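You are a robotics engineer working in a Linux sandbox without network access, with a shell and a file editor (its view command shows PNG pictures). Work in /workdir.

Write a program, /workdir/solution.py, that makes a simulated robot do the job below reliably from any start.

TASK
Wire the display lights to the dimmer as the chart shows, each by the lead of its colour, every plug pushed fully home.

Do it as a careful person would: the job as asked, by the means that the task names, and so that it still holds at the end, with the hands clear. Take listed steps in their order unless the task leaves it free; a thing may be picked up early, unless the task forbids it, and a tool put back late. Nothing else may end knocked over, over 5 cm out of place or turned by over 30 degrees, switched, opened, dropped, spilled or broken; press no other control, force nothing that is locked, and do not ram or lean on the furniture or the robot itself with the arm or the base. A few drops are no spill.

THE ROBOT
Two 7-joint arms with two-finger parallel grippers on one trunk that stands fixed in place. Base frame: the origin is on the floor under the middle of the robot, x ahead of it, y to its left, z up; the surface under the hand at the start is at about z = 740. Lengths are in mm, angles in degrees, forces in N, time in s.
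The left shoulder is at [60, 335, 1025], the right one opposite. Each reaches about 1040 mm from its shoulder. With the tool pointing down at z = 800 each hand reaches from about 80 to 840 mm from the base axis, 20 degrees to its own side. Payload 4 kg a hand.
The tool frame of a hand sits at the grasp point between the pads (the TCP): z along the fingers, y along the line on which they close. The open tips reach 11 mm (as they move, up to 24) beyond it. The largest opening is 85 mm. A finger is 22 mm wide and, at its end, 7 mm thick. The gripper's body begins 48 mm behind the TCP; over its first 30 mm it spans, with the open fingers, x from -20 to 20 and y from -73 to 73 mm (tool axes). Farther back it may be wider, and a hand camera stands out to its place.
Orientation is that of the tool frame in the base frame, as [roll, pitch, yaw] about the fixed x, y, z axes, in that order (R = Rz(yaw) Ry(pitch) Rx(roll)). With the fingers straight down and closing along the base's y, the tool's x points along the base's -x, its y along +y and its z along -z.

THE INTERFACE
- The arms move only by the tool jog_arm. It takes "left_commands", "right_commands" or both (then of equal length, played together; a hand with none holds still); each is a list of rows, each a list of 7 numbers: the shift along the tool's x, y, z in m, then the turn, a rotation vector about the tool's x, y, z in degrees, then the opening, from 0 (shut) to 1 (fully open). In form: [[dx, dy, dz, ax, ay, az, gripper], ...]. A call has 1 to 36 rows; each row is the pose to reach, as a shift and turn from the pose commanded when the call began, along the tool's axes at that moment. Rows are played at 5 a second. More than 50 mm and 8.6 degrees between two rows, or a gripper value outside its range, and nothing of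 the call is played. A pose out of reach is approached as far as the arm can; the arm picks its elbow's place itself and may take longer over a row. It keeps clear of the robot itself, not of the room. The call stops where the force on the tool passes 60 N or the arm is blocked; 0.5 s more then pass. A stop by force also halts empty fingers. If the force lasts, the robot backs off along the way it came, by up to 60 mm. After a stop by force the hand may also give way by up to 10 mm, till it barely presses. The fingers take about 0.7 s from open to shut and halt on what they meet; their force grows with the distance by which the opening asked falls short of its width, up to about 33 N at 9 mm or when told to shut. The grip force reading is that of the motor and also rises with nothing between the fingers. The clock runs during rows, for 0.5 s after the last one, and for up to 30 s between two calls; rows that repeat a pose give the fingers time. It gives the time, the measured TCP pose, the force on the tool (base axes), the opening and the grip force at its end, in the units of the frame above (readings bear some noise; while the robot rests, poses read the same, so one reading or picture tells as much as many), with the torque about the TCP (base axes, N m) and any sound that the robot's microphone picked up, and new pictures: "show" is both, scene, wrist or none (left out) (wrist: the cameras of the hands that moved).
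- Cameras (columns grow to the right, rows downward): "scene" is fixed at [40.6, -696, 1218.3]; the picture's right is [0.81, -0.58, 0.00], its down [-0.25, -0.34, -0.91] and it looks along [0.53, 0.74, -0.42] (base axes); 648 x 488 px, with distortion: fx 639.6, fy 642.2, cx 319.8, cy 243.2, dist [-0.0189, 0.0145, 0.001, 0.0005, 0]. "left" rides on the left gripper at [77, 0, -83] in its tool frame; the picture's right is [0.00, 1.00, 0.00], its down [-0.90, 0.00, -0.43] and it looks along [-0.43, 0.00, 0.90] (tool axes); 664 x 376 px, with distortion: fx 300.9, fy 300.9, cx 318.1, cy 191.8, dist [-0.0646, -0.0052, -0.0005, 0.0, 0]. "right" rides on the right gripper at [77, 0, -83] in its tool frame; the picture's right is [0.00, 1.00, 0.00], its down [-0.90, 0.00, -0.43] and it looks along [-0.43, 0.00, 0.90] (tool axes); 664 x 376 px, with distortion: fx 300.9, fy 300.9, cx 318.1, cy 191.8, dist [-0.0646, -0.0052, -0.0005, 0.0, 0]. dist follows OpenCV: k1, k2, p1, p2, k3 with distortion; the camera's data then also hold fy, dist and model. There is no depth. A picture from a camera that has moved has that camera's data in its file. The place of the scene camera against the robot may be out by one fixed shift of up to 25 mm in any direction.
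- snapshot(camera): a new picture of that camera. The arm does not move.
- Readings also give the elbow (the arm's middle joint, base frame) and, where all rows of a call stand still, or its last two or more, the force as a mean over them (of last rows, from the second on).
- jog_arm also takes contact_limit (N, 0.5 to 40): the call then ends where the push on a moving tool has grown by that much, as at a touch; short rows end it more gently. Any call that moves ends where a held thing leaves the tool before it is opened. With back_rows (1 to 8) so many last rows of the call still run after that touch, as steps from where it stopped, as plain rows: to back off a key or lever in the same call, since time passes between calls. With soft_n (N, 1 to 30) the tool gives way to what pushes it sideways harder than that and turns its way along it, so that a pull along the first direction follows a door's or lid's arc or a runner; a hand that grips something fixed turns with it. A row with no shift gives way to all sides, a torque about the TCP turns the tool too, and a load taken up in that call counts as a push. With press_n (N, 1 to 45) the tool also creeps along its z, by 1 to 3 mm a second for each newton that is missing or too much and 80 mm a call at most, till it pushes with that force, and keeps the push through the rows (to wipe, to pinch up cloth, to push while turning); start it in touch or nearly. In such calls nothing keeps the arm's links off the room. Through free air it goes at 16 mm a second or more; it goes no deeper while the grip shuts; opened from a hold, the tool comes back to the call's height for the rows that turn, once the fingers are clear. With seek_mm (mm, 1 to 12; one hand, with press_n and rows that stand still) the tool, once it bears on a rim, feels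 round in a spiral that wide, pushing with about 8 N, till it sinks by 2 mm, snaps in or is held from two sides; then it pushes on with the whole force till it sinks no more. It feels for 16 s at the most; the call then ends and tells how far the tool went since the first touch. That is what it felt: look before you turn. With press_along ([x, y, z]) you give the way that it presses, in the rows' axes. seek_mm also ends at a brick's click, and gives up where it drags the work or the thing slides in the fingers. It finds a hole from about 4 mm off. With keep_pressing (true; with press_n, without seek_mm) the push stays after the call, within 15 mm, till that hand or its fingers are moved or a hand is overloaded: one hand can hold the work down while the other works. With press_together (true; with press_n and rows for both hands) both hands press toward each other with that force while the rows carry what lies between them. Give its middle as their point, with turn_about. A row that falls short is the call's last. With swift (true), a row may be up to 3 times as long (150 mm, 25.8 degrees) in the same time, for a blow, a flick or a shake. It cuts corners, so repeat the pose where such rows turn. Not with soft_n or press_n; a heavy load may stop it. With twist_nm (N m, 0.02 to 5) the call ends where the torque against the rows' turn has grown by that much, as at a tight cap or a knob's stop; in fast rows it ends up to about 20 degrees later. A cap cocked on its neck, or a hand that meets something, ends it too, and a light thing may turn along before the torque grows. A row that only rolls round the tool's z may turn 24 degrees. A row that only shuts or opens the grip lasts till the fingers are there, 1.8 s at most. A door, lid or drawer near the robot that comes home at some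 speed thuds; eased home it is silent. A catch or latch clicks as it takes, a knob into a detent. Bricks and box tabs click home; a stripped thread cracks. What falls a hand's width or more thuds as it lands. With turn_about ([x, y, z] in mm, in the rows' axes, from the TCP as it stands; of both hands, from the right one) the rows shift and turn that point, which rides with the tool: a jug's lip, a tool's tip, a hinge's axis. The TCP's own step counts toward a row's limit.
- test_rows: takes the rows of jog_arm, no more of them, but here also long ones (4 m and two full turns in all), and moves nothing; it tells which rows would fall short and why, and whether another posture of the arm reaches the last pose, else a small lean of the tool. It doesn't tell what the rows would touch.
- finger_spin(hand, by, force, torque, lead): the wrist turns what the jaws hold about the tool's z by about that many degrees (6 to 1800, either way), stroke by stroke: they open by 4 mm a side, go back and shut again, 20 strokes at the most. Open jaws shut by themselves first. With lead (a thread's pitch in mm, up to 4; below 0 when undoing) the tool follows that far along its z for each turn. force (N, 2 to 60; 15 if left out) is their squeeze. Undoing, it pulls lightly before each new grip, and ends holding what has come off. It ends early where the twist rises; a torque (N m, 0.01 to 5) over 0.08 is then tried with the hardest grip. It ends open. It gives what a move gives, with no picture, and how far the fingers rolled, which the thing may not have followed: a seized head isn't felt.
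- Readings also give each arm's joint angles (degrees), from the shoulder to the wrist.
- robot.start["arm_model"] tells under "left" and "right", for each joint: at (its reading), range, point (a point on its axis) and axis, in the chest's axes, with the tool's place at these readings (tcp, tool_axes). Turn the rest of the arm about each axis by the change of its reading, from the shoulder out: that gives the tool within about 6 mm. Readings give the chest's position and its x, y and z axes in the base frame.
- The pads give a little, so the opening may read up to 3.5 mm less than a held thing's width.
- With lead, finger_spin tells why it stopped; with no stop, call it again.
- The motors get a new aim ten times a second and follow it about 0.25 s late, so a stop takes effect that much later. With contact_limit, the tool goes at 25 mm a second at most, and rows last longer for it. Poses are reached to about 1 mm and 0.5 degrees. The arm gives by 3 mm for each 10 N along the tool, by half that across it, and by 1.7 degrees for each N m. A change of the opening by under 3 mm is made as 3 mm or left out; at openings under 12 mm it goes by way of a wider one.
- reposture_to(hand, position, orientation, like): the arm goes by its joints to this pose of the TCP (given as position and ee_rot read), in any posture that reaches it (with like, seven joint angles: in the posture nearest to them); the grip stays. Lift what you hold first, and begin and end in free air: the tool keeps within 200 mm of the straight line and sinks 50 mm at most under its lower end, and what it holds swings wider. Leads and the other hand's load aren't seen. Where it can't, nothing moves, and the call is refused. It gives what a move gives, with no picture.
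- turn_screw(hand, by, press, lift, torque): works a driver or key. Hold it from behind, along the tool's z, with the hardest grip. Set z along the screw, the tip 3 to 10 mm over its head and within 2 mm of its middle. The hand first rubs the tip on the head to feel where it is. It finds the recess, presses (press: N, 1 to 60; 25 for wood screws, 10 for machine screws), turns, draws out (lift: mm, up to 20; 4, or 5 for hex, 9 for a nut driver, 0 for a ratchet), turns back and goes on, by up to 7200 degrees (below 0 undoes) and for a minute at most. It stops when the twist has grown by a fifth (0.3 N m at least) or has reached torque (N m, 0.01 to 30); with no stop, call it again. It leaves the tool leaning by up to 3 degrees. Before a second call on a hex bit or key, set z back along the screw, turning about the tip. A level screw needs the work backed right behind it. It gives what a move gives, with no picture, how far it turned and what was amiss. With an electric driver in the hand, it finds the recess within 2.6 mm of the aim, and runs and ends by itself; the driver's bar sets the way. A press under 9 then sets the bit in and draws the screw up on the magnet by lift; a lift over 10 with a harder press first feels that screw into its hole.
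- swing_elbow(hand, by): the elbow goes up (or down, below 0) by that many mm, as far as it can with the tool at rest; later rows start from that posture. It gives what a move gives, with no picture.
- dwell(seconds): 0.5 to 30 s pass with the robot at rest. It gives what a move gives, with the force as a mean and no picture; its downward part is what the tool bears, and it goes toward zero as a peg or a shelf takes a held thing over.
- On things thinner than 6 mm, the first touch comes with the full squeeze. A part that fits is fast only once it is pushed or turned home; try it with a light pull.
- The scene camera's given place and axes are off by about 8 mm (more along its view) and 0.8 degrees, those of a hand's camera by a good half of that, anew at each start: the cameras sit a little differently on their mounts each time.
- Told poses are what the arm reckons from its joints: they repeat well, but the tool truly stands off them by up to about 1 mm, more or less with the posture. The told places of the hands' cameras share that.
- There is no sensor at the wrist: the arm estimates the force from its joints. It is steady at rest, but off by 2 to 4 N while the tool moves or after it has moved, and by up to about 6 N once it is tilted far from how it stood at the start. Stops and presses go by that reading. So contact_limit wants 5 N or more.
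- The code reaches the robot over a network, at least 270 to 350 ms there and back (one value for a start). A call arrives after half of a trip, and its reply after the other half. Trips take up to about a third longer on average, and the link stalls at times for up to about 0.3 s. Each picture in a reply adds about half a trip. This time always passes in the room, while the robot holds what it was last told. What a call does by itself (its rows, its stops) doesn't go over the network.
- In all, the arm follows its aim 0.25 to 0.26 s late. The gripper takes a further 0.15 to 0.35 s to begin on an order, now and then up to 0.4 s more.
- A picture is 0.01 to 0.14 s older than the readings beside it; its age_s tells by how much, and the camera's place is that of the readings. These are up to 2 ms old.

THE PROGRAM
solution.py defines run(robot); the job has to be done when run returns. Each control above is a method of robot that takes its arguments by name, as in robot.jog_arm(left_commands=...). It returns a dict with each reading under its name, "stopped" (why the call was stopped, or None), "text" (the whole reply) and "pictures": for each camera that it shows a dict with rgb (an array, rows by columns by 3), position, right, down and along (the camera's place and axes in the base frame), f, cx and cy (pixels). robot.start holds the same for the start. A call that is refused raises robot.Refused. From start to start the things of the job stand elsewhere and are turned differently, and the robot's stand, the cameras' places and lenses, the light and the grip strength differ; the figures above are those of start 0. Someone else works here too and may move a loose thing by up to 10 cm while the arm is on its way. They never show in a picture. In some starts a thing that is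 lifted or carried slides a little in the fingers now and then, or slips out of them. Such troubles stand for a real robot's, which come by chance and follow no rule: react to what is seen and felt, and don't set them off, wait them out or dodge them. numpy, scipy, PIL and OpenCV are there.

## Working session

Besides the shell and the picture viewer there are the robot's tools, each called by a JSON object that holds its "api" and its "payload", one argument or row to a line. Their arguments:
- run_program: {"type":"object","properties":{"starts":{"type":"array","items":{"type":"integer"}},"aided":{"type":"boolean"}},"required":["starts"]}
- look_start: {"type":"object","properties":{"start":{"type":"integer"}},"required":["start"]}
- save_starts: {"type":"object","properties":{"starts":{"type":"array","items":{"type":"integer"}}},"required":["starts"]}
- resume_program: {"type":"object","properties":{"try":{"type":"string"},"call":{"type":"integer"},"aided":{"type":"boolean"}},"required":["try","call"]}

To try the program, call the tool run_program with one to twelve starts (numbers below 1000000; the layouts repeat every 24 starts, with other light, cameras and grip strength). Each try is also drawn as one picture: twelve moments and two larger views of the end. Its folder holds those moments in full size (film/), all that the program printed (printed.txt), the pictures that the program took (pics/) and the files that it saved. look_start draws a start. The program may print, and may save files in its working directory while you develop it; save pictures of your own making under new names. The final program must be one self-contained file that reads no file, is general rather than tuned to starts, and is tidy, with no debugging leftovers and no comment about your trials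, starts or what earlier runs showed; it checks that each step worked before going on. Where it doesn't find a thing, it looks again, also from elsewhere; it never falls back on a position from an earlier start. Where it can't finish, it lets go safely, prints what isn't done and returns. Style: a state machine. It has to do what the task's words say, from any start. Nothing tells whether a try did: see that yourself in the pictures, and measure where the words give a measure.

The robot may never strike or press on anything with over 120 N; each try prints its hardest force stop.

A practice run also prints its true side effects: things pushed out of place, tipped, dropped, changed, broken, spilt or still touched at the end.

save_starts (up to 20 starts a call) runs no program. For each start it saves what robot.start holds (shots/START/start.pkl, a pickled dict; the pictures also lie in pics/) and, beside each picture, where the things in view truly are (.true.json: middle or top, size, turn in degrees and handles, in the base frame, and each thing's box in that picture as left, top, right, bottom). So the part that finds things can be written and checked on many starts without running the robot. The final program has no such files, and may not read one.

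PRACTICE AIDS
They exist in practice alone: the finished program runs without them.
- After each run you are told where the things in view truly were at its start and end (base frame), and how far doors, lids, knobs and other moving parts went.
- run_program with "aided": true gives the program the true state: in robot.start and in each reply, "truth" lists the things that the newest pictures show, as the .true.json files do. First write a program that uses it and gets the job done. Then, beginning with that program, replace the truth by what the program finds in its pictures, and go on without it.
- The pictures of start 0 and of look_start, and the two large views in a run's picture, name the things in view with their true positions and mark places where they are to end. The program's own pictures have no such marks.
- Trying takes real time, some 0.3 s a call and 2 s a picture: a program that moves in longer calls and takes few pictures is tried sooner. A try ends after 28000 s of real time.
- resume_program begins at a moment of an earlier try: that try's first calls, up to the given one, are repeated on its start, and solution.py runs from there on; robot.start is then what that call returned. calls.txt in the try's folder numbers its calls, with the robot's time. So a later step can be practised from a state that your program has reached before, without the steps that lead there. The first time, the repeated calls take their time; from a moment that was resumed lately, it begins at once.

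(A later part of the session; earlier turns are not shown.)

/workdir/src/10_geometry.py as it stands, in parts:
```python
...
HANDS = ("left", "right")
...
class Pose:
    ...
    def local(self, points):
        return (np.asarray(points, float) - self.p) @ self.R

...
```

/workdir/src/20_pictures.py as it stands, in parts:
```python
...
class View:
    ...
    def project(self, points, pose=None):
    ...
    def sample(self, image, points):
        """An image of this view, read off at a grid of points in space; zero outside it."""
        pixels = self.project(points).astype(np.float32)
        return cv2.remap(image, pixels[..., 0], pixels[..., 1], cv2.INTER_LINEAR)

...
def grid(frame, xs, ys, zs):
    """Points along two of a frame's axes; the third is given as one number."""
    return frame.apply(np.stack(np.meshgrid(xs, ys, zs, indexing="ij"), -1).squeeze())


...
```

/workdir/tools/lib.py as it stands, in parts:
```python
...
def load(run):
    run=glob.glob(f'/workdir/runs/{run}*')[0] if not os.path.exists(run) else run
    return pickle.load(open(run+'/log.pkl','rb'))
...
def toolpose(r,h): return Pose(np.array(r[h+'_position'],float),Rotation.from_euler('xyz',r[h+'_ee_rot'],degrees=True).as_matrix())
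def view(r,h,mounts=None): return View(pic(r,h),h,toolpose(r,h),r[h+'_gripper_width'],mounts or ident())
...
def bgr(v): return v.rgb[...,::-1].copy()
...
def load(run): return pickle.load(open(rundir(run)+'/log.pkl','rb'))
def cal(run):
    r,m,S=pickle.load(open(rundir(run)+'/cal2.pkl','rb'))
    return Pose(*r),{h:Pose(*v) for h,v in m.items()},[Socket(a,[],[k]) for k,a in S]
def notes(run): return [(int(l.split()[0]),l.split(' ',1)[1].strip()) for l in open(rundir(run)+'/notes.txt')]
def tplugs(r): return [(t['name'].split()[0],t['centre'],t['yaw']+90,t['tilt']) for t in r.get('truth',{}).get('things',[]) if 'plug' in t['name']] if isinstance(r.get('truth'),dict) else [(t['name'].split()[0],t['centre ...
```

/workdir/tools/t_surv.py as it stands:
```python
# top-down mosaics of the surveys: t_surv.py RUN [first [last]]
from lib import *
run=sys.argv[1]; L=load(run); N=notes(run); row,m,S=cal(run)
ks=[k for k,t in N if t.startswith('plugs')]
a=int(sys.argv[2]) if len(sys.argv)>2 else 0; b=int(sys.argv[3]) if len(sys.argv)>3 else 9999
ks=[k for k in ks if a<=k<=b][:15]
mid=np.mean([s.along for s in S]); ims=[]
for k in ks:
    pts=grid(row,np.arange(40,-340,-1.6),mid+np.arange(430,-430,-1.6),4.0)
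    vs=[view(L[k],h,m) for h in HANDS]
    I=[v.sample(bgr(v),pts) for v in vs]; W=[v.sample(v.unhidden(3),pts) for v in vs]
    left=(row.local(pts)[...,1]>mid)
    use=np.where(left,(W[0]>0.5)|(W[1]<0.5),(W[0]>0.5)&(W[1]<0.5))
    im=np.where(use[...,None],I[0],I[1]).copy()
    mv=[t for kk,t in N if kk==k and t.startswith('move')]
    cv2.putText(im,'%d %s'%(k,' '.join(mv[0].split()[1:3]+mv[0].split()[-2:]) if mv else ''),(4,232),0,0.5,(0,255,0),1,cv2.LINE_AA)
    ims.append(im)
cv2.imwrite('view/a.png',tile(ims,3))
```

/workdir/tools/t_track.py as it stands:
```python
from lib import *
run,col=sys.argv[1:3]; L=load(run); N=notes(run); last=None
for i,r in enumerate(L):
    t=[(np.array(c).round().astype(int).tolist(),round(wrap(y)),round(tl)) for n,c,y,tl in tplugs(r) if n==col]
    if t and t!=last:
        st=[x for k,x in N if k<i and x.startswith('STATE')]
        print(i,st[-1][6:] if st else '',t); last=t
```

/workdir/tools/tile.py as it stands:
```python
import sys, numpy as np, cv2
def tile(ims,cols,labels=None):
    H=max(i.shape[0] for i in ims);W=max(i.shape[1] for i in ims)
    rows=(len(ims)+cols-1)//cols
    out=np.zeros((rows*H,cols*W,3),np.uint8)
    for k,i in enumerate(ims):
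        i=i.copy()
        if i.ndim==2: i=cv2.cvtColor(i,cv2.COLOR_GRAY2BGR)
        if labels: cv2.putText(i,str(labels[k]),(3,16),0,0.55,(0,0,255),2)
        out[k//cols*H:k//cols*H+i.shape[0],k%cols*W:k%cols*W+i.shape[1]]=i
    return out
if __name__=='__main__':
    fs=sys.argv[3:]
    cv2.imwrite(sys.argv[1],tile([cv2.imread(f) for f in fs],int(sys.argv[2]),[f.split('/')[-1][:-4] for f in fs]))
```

View /workdir/view/a.png

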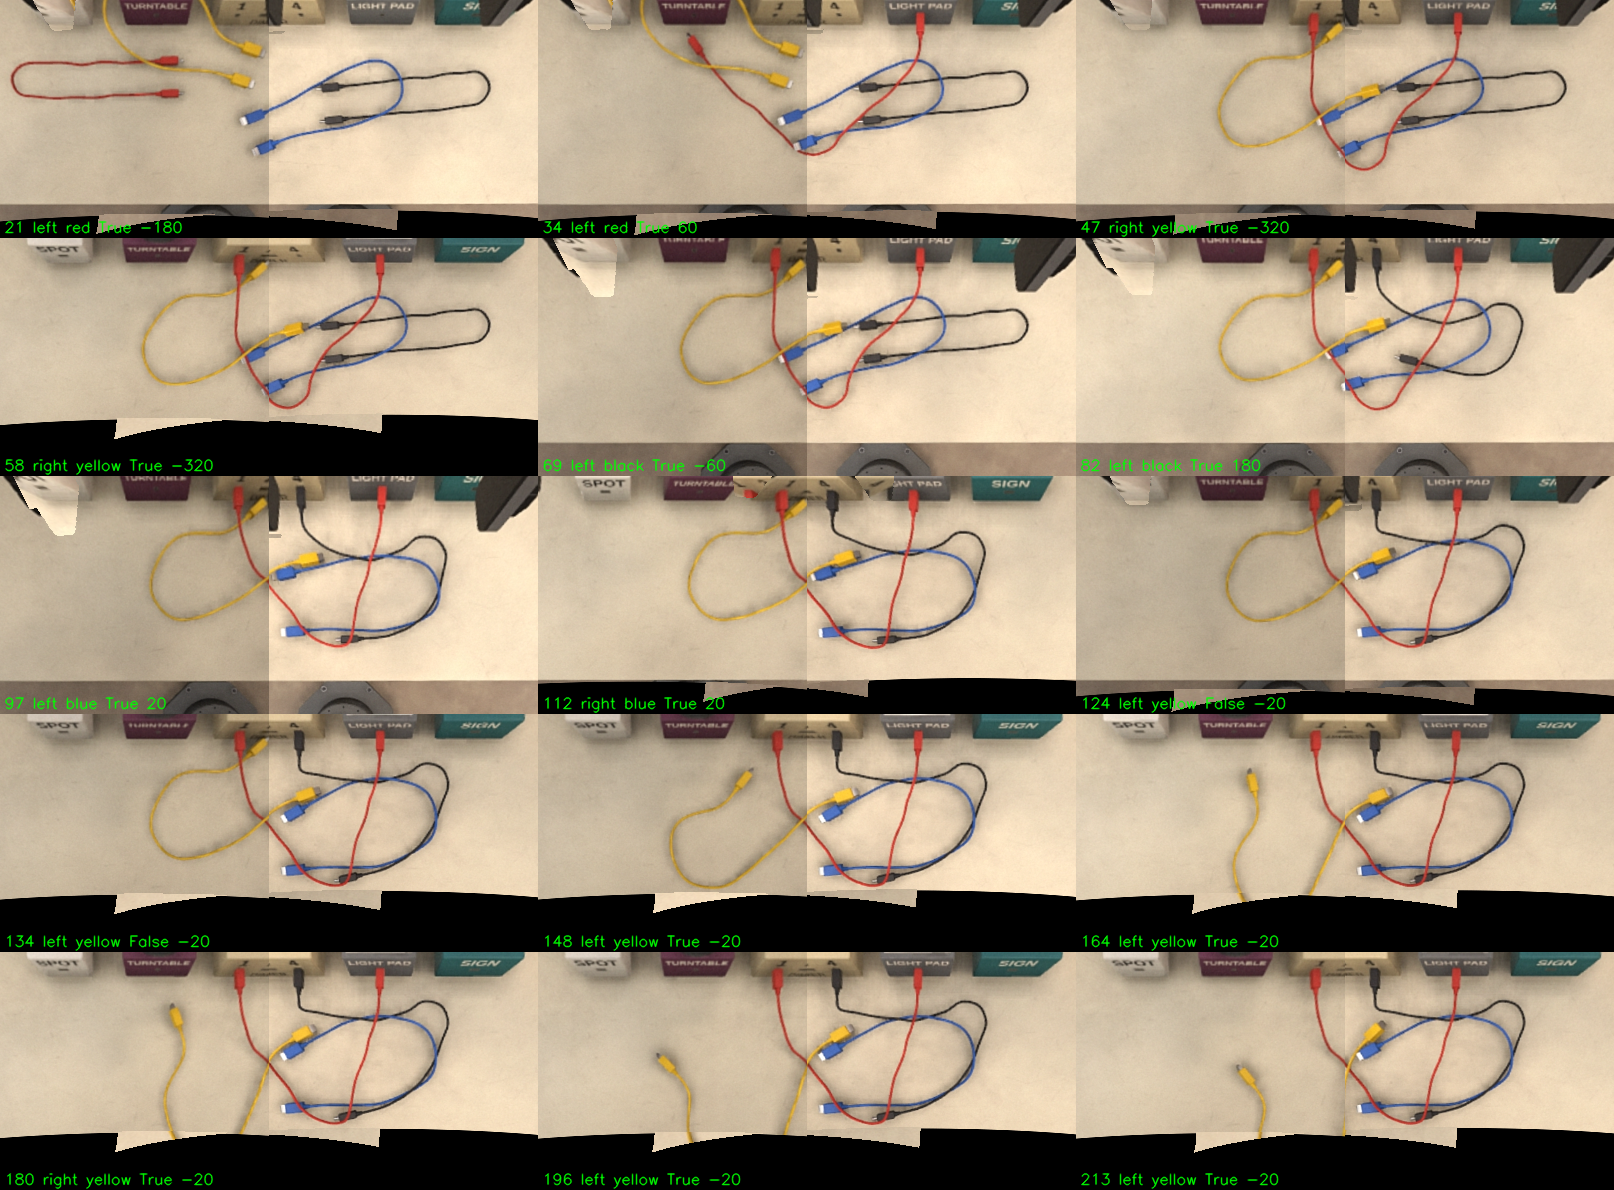

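```bash
cd /workdir && cat > tools/t_zoom.py <<'EOF'
from lib import *
ims=[]
for arg in sys.argv[1:]:
    run,ks=arg.split(':'); L=load(run); N=notes(run); row,m,S=cal(run)
    for k in eval(ks+','):
        kk=min(i for i,t in N if i>k and t.startswith('seen'))
        h=[t for i,t in N if i<kk and t.startswith('move')][-1].split(); col=h[2]; h=h[1]
        v=view(L[kk],h,m); tp=toolpose(L[kk],h)
        T=min([t for t in L[kk]['truth'] if t['name']==col+' plug'],key=lambda t:np.linalg.norm(np.array(t['centre'])[:2]-tp.p[:2]))
        c=v.project(np.array(T['centre']))
        im=cv2.resize(cv2.getRectSubPix(bgr(v),(80,90),tuple(map(float,c))),None,fx=3,fy=3,interpolation=cv2.INTER_CUBIC)
        cv2.putText(im,'%s %d %s'%(run[-2:],kk,T['foot_top_z']),(2,14),0,0.45,(0,0,0),1,cv2.LINE_AA); ims.append(im)
cv2.imwrite('view/b.png',tile(ims,6))
EOF
python tools/t_zoom.py 016_start15:47,148,164,180,196,213,228,284,299,333,349 016_start18:214,230,298 016_start19:244,262 015_start9:91,106; python tools/t_surv.py 016_start18 0 230
```

```text
(no output)
```

View /workdir/view/b.png

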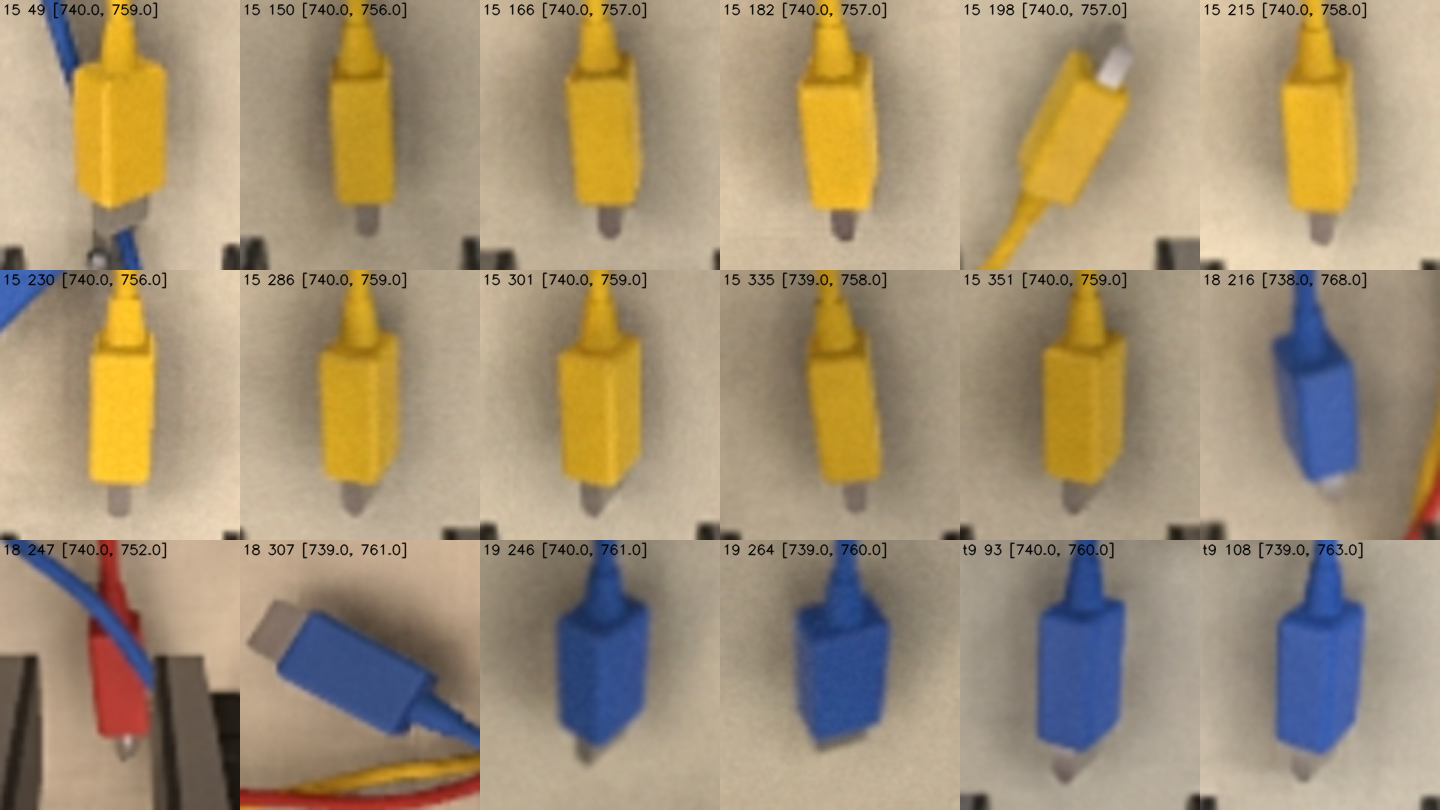

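View /workdir/view/a.png

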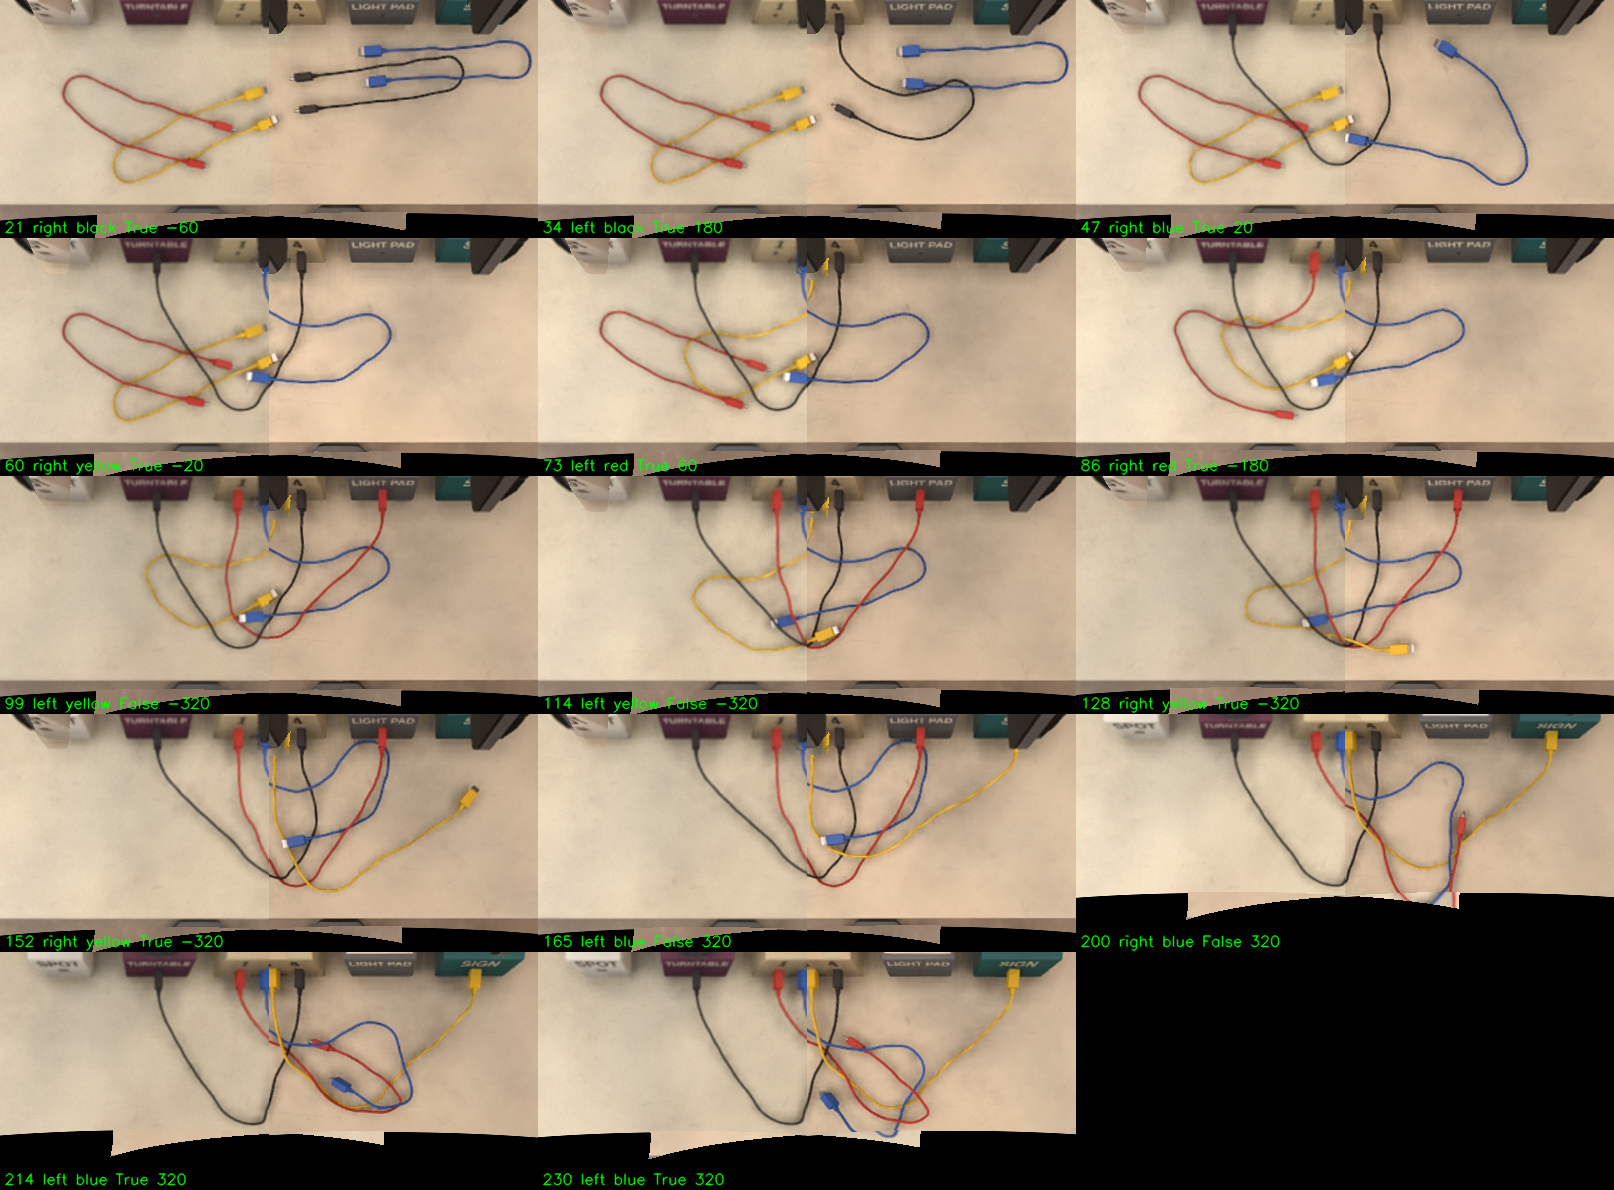

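```bash
cd /workdir && python tools/t_surv.py 016_start19 0 235; python tools/t_track.py 016_start19 red | awk '{print}' | tail -n 12; python tools/t_track.py 016_start19 yellow | tail -n 14; grep -E "pushed|sought|inspect" runs/016_start19/notes.txt | cut -c1-170
```

```text
282 release [([643, -281, 771], 1, 88), ([646, -41, 770], 3, 90)]
291 grip [([643, -280, 771], 1, 88), ([646, -41, 770], 3, 90)]
294 lay_down [([643, -280, 771], 0, 88), ([646, -41, 770], 3, 90)]
295 lay_down [([643, -280, 771], 0, 88), ([646, -41, 770], 3, 91)]
296 release [([643, -280, 771], 0, 89), ([646, -41, 770], 3, 91)]
298 release [([643, -280, 770], 0, 89), ([646, -41, 770], 3, 91)]
310 release [([643, -280, 770], 0, 89), ([646, -41, 770], 2, 91)]
322 haul [([643, -280, 770], 0, 90), ([646, -41, 770], 2, 90)]
323 haul [([643, -280, 770], 0, 91), ([646, -41, 770], 2, 90)]
324 release [([643, -281, 769], 1, 93), ([646, -41, 770], 2, 90)]
335 lift [([643, -281, 769], 1, 92), ([646, -41, 770], 2, 90)]
336 carry [([643, -280, 769], 0, 92), ([646, -41, 770], 1, 91)]
252 lay_down [([644, -419, 770], -5, 91), ([645, -121, 769], 3, 93)]
283 release [([644, -419, 770], -5, 91), ([645, -121, 769], 4, 93)]
284 release [([644, -419, 770], -5, 91), ([645, -122, 769], 5, 93)]
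285 release [([644, -419, 770], -5, 91), ([645, -122, 770], 5, 89)]
292 grip [([644, -419, 770], -5, 91), ([645, -122, 770], 5, 90)]
293 lift [([644, -419, 770], -5, 91), ([645, -122, 770], 4, 90)]
296 release [([644, -419, 770], -5, 91), ([645, -122, 770], 4, 91)]
297 release [([644, -419, 770], -5, 91), ([645, -122, 770], 5, 91)]
308 lay_down [([644, -419, 770], -5, 91), ([645, -120, 769], -1, 92)]
322 haul [([644, -419, 770], -5, 91), ([645, -120, 770], -1, 91)]
325 release [([644, -419, 770], -5, 91), ([645, -120, 769], -1, 91)]
326 release [([644, -419, 770], -5, 91), ([645, -120, 769], -1, 92)]
327 release [([644, -419, 769], -5, 91), ([645, -120, 769], -1, 92)]
335 lift [([644, -419, 769], -5, 92), ([645, -120, 769], -1, 92)]
31 pushed 28.0 gap -1.2 off [ 1.2  0.5 -0.2] ['snap'] stopped in row 16 (right hand) [-3.2, -0.9, 0.7]
44 pushed 28.0 gap -2.1 off [2.1 0.3 0.1] ['snap'] stopped in row 17 (right hand) [-2.1, -0.4, 2.1]
57 pushed 28.0 gap -0.3 off [0.3 0.1 0.5] ['snap'] stopped in row 15 (left hand): [-3.6, 3.0, 2.2]
70 pushed 28.0 gap -0.7 off [ 0.7  0.7 -0.1] ['snap'] stopped in row 15 (right hand) [-3.4, -0.5, 1.0]
155 pushed 28.0 gap -1.4 off [1.4 0.9 0. ] ['snap'] stopped in row 17 (right hand) [-0.9, -2.2, 0.3]
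182 pushed 28.0 gap -1.9 off [1.9 0.8 0.1] ['snap'] stopped in row 16 (right hand) [-4.5, -2.3, 1.2]
226 pushed 28.0 gap 0.3 off [-0.3  0.3  0.5] [] stopped in row 15 (left hand): [2.3, -0.6, 1.9]
227 pushed 40.0 gap -3.4 off [ 3.4 -0.3 -1.7] ['snap'] stopped in row 19 (left hand): [-1.0, 0.3, 1.0]
339 pushed 28.0 gap -0.9 off [ 0.9  0.  -0.2] ['snap'] stopped in row 16 (left hand): [-5.9, 0.8, 1.3]
341 STATE inspect
342 inspect blue True -0.4
343 inspect black True -2.0
344 inspect red True -1.4
345 inspect blue True -0.2
348 inspect yellow True 0.3
349 inspect red True 1.3
350 inspect black True -0.8
351 inspect yellow True 0.2
```

View /workdir/view/a.png

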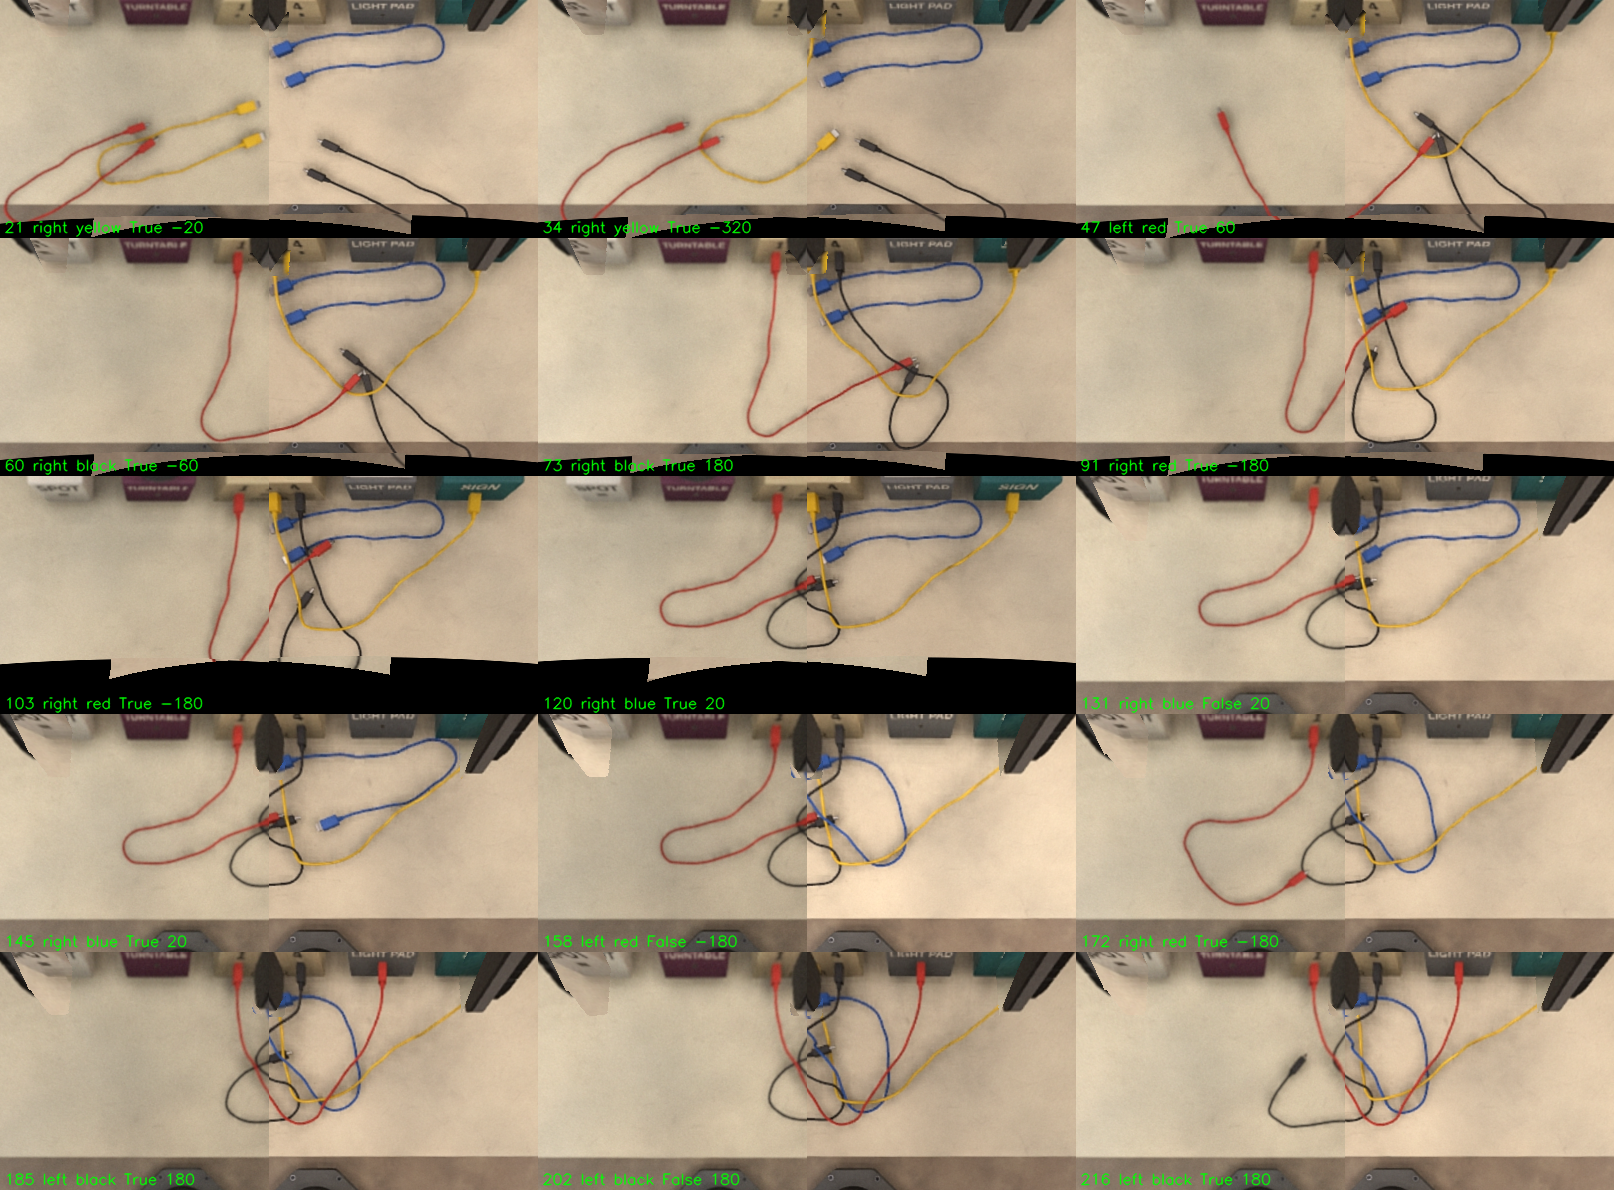

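```bash
cd /workdir
cat > tools/t_dist.py <<'EOF'
from lib import *
for run in sys.argv[1:]:
    L=load(run); N=notes(run); row,m,S=cal(run); mid=np.mean([s.along for s in S])
    ks=[k for k,t in N if t.startswith('plugs')]; out=[]
    for a,b in list(zip(ks,ks[1:]))[:9]:
        mv=[t for k,t in N if a<=k<b and t.startswith('move')]
        if not mv: continue
        w=mv[-1].split(); col=w[2]; snap=any('snap' in t for k,t in N if a<k<b)
        A,B=tplugs(L[a]),tplugs(L[b]); d=[]
        for n,c,y,tl in A:
            if n==col: continue
            e=min([np.linalg.norm(np.array(c)-c2) for n2,c2,_,_ in B if n2==n],default=999)
            if e>20: d.append('%s%d'%(n[:3],e))
        out.append(('%s>%s'%(col[:3],w[-1]) if snap else col[:3]+'~')+('(%s)'%','.join(d) if d else ''))
    print(run[-2:].replace('t',' '),' '.join(out))
EOF
python tools/t_dist.py $(cd runs; ls -d 013_* 016_start1? 016_start2?); which gcc cc g++; python -c "import mujoco" ; nproc
```

```text
 0 yel>-20 red>60 red>-180 bla~ bla>-60 bla>180 blu~(yel48) blu>20(yel94) yel>-320(blu23)
 1 blu>20 yel>-320(red26) yel~ yel>-20 red>60 red>-180 bla>-60 bla~ blu~
10 blu>20 blu>320(red23,bla46) yel>-320(red58) yel~(red66,red27,bla41) yel>-20 red>60 red~ red>-180 bla~
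11 yel>-320(red53) yel>-20 red>60 red>-180 blu>320(bla21,bla104) blu~ blu>20 bla>180
 2 blu>20 blu>320(red46,bla30) yel>-320 yel~ yel>-20 bla>-60 bla>180 red~ red~
21 blu>20 blu>320 bla>-60 bla>180 yel~ yel~ yel~ yel~ yel>-320
 3 red>60 red>-180 yel>-20 yel~ blu~ blu>20 blu>320(bla32) bla>-60 bla>180
 4 blu>320(red105,red69) blu>20 yel>-320 yel~ yel>-20 bla>-60 bla>180 red~ red~
 5 blu>20(bla23) blu>320(red24,yel33,bla72) yel>-20 yel~ bla>-60 bla~ yel~ yel>-320(red77,bla52) red>60
 6 red>60 red>-180(yel44) blu>20 yel>-320 yel~ yel>-20 bla>-60 bla~ bla>180(blu53)
 7 yel>-20 yel>-320 bla~ bla>-60 bla>180(blu22) blu>20 blu>320 red>60 red~
 9 blu>20 blu>320(red55,red20,bla22,bla72) yel>-20 bla>180 bla~ bla>-60 red~ red~ red~
12 blu>20 blu>320 yel>-20 red>60 red>-180(yel219) bla>180 bla~ bla~ bla>-60
13 yel>-20(red22) yel>-320(red333,red321,bla42) blu>320 blu~ blu>20 bla~ bla~(red191,red200) bla~ bla>-60
14 yel>-20 yel>-320(red24) blu>20 blu>320(red85,red51) bla>180 bla~ bla>-60 red~ red>60
15 red>-180 red>60(yel76,yel25) yel~ yel~ bla>-60 bla~(blu32,blu45) blu~ blu~ yel~
16 yel>-20 yel>-320(red278,red279) blu>20 blu>320 bla~(red348,red762) bla>180 bla>-60
17 blu>20 blu>320(red105,red78) yel>-321 yel~ yel>-20 bla>-60 bla>180 red~ red>60
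18 bla>-60 bla>180(blu54) blu>20 yel>-20 red>60 red>-180 yel~ yel~ yel~(blu94)
19 yel>-20(red32) yel>-320(red54,bla91,bla50) red>60 bla>-60(red35) bla~(red108) red~ red~(bla37) blu~ blu~
22 blu>320(bla34,bla39) blu>20 yel>-20 yel~(bla22) yel>-320 red>60 bla>-60 bla>180 red~
23 bla>-60 bla>180(blu51) blu>20 blu>321(red76,red54) yel>-20 yel>-320 red~ red>-180
2which: no gcc in (/usr/local/sbin:/usr/local/bin:/usr/sbin:/usr/bin:/sbin:/bin)
which: no cc in (/usr/local/sbin:/usr/local/bin:/usr/sbin:/usr/bin:/sbin:/bin)
which: no g++ in (/usr/local/sbin:/usr/local/bin:/usr/sbin:/usr/bin:/sbin:/bin)
```

```bash
cd /workdir && cat > tools/t_first.py <<'EOF'
from lib import *
ims=[]
for run in sys.argv[1:]:
    L=load(run); N=notes(run); row,m,S=cal(run); k=[k for k,t in N if t.startswith('plugs')][0]
    mid=np.mean([s.along for s in S])
    pts=grid(row,np.arange(30,-320,-2.0),mid+np.arange(500,-500,-2.0),4.0)
    vs=[view(L[k],h,m) for h in HANDS]
    I=[v.sample(bgr(v),pts) for v in vs]; left=(row.local(pts)[...,1]>mid)
    im=np.where(left[...,None],I[0],I[1]).copy()
    cv2.putText(im,run,(4,170),0,0.5,(0,255,0),1,cv2.LINE_AA); ims.append(im)
cv2.imwrite('view/a.png',tile(ims,3))
EOF
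python tools/t_first.py 013_start0 013_start1 013_start2 013_start3 013_start4 013_start5 013_start6 013_start7 009_start8 013_start9 013_start10 013_start11 016_start12 016_start13 016_start14 016_start15 016_start16 016_start17 016_start18 016_start19 011_start20 013_start21 016_start22 016_start23
```

```text
Traceback (most recent call last):
  File "/workdir/tools/t_first.py", line 4, in <module>
    L=load(run); N=notes(run); row,m,S=cal(run); k=[k for k,t in N if t.startswith('plugs')][0]
                                       ~~~^^^^^
  File "/workdir/tools/lib.py", line 21, in cal
    r,m,S=pickle.load(open(rundir(run)+'/cal2.pkl','rb'))
                      ~~~~^^^^^^^^^^^^^^^^^^^^^^^^^^^^^^
FileNotFoundError: [Errno 2] No such file or directory: '/workdir/runs/009_start8/cal2.pkl'
```

View /workdir/view/a.png

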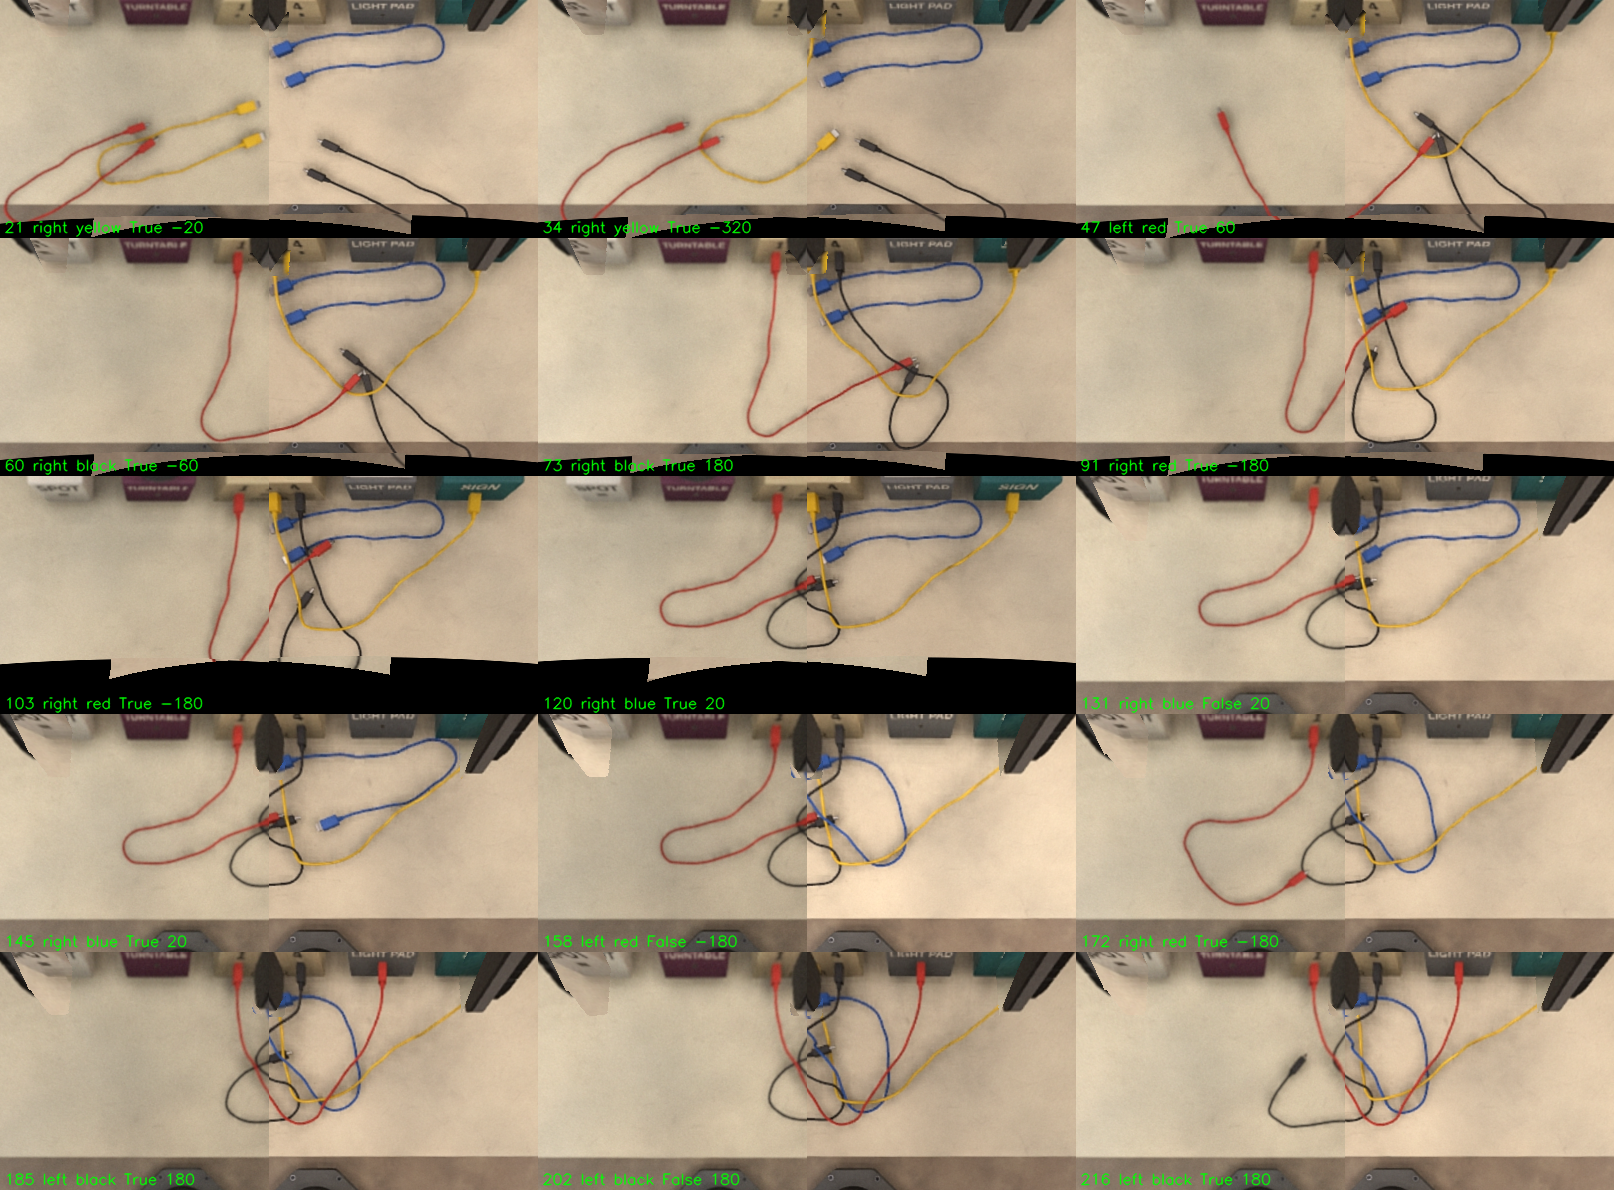

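```bash
cd /workdir && ls runs/*/cal2.pkl | tr '\n' ' ' | sed 's/runs\///g; s/\/cal2.pkl//g'; python tools/t_first.py 013_start0 013_start1 013_start2 013_start3 013_start4 013_start5 013_start6 013_start7 013_start9 013_start10 013_start11 016_start12 016_start13 016_start14 016_start15 016_start16 016_start17 016_start18 016_start19 013_start21 016_start22 016_start23
```

```text
012_start0 012_start21 012_start8 013_start0 013_start1 013_start10 013_start11 013_start2 013_start21 013_start3 013_start4 013_start5 013_start6 013_start7 013_start9 015_start0 015_start1 015_start10 015_start3 015_start4 015_start5 015_start7 015_start9 016_start12 016_start13 016_start14 016_start15 016_start16 016_start17 016_start18 016_start19 016_start22 016_start23 016_start3 016_start9 
```

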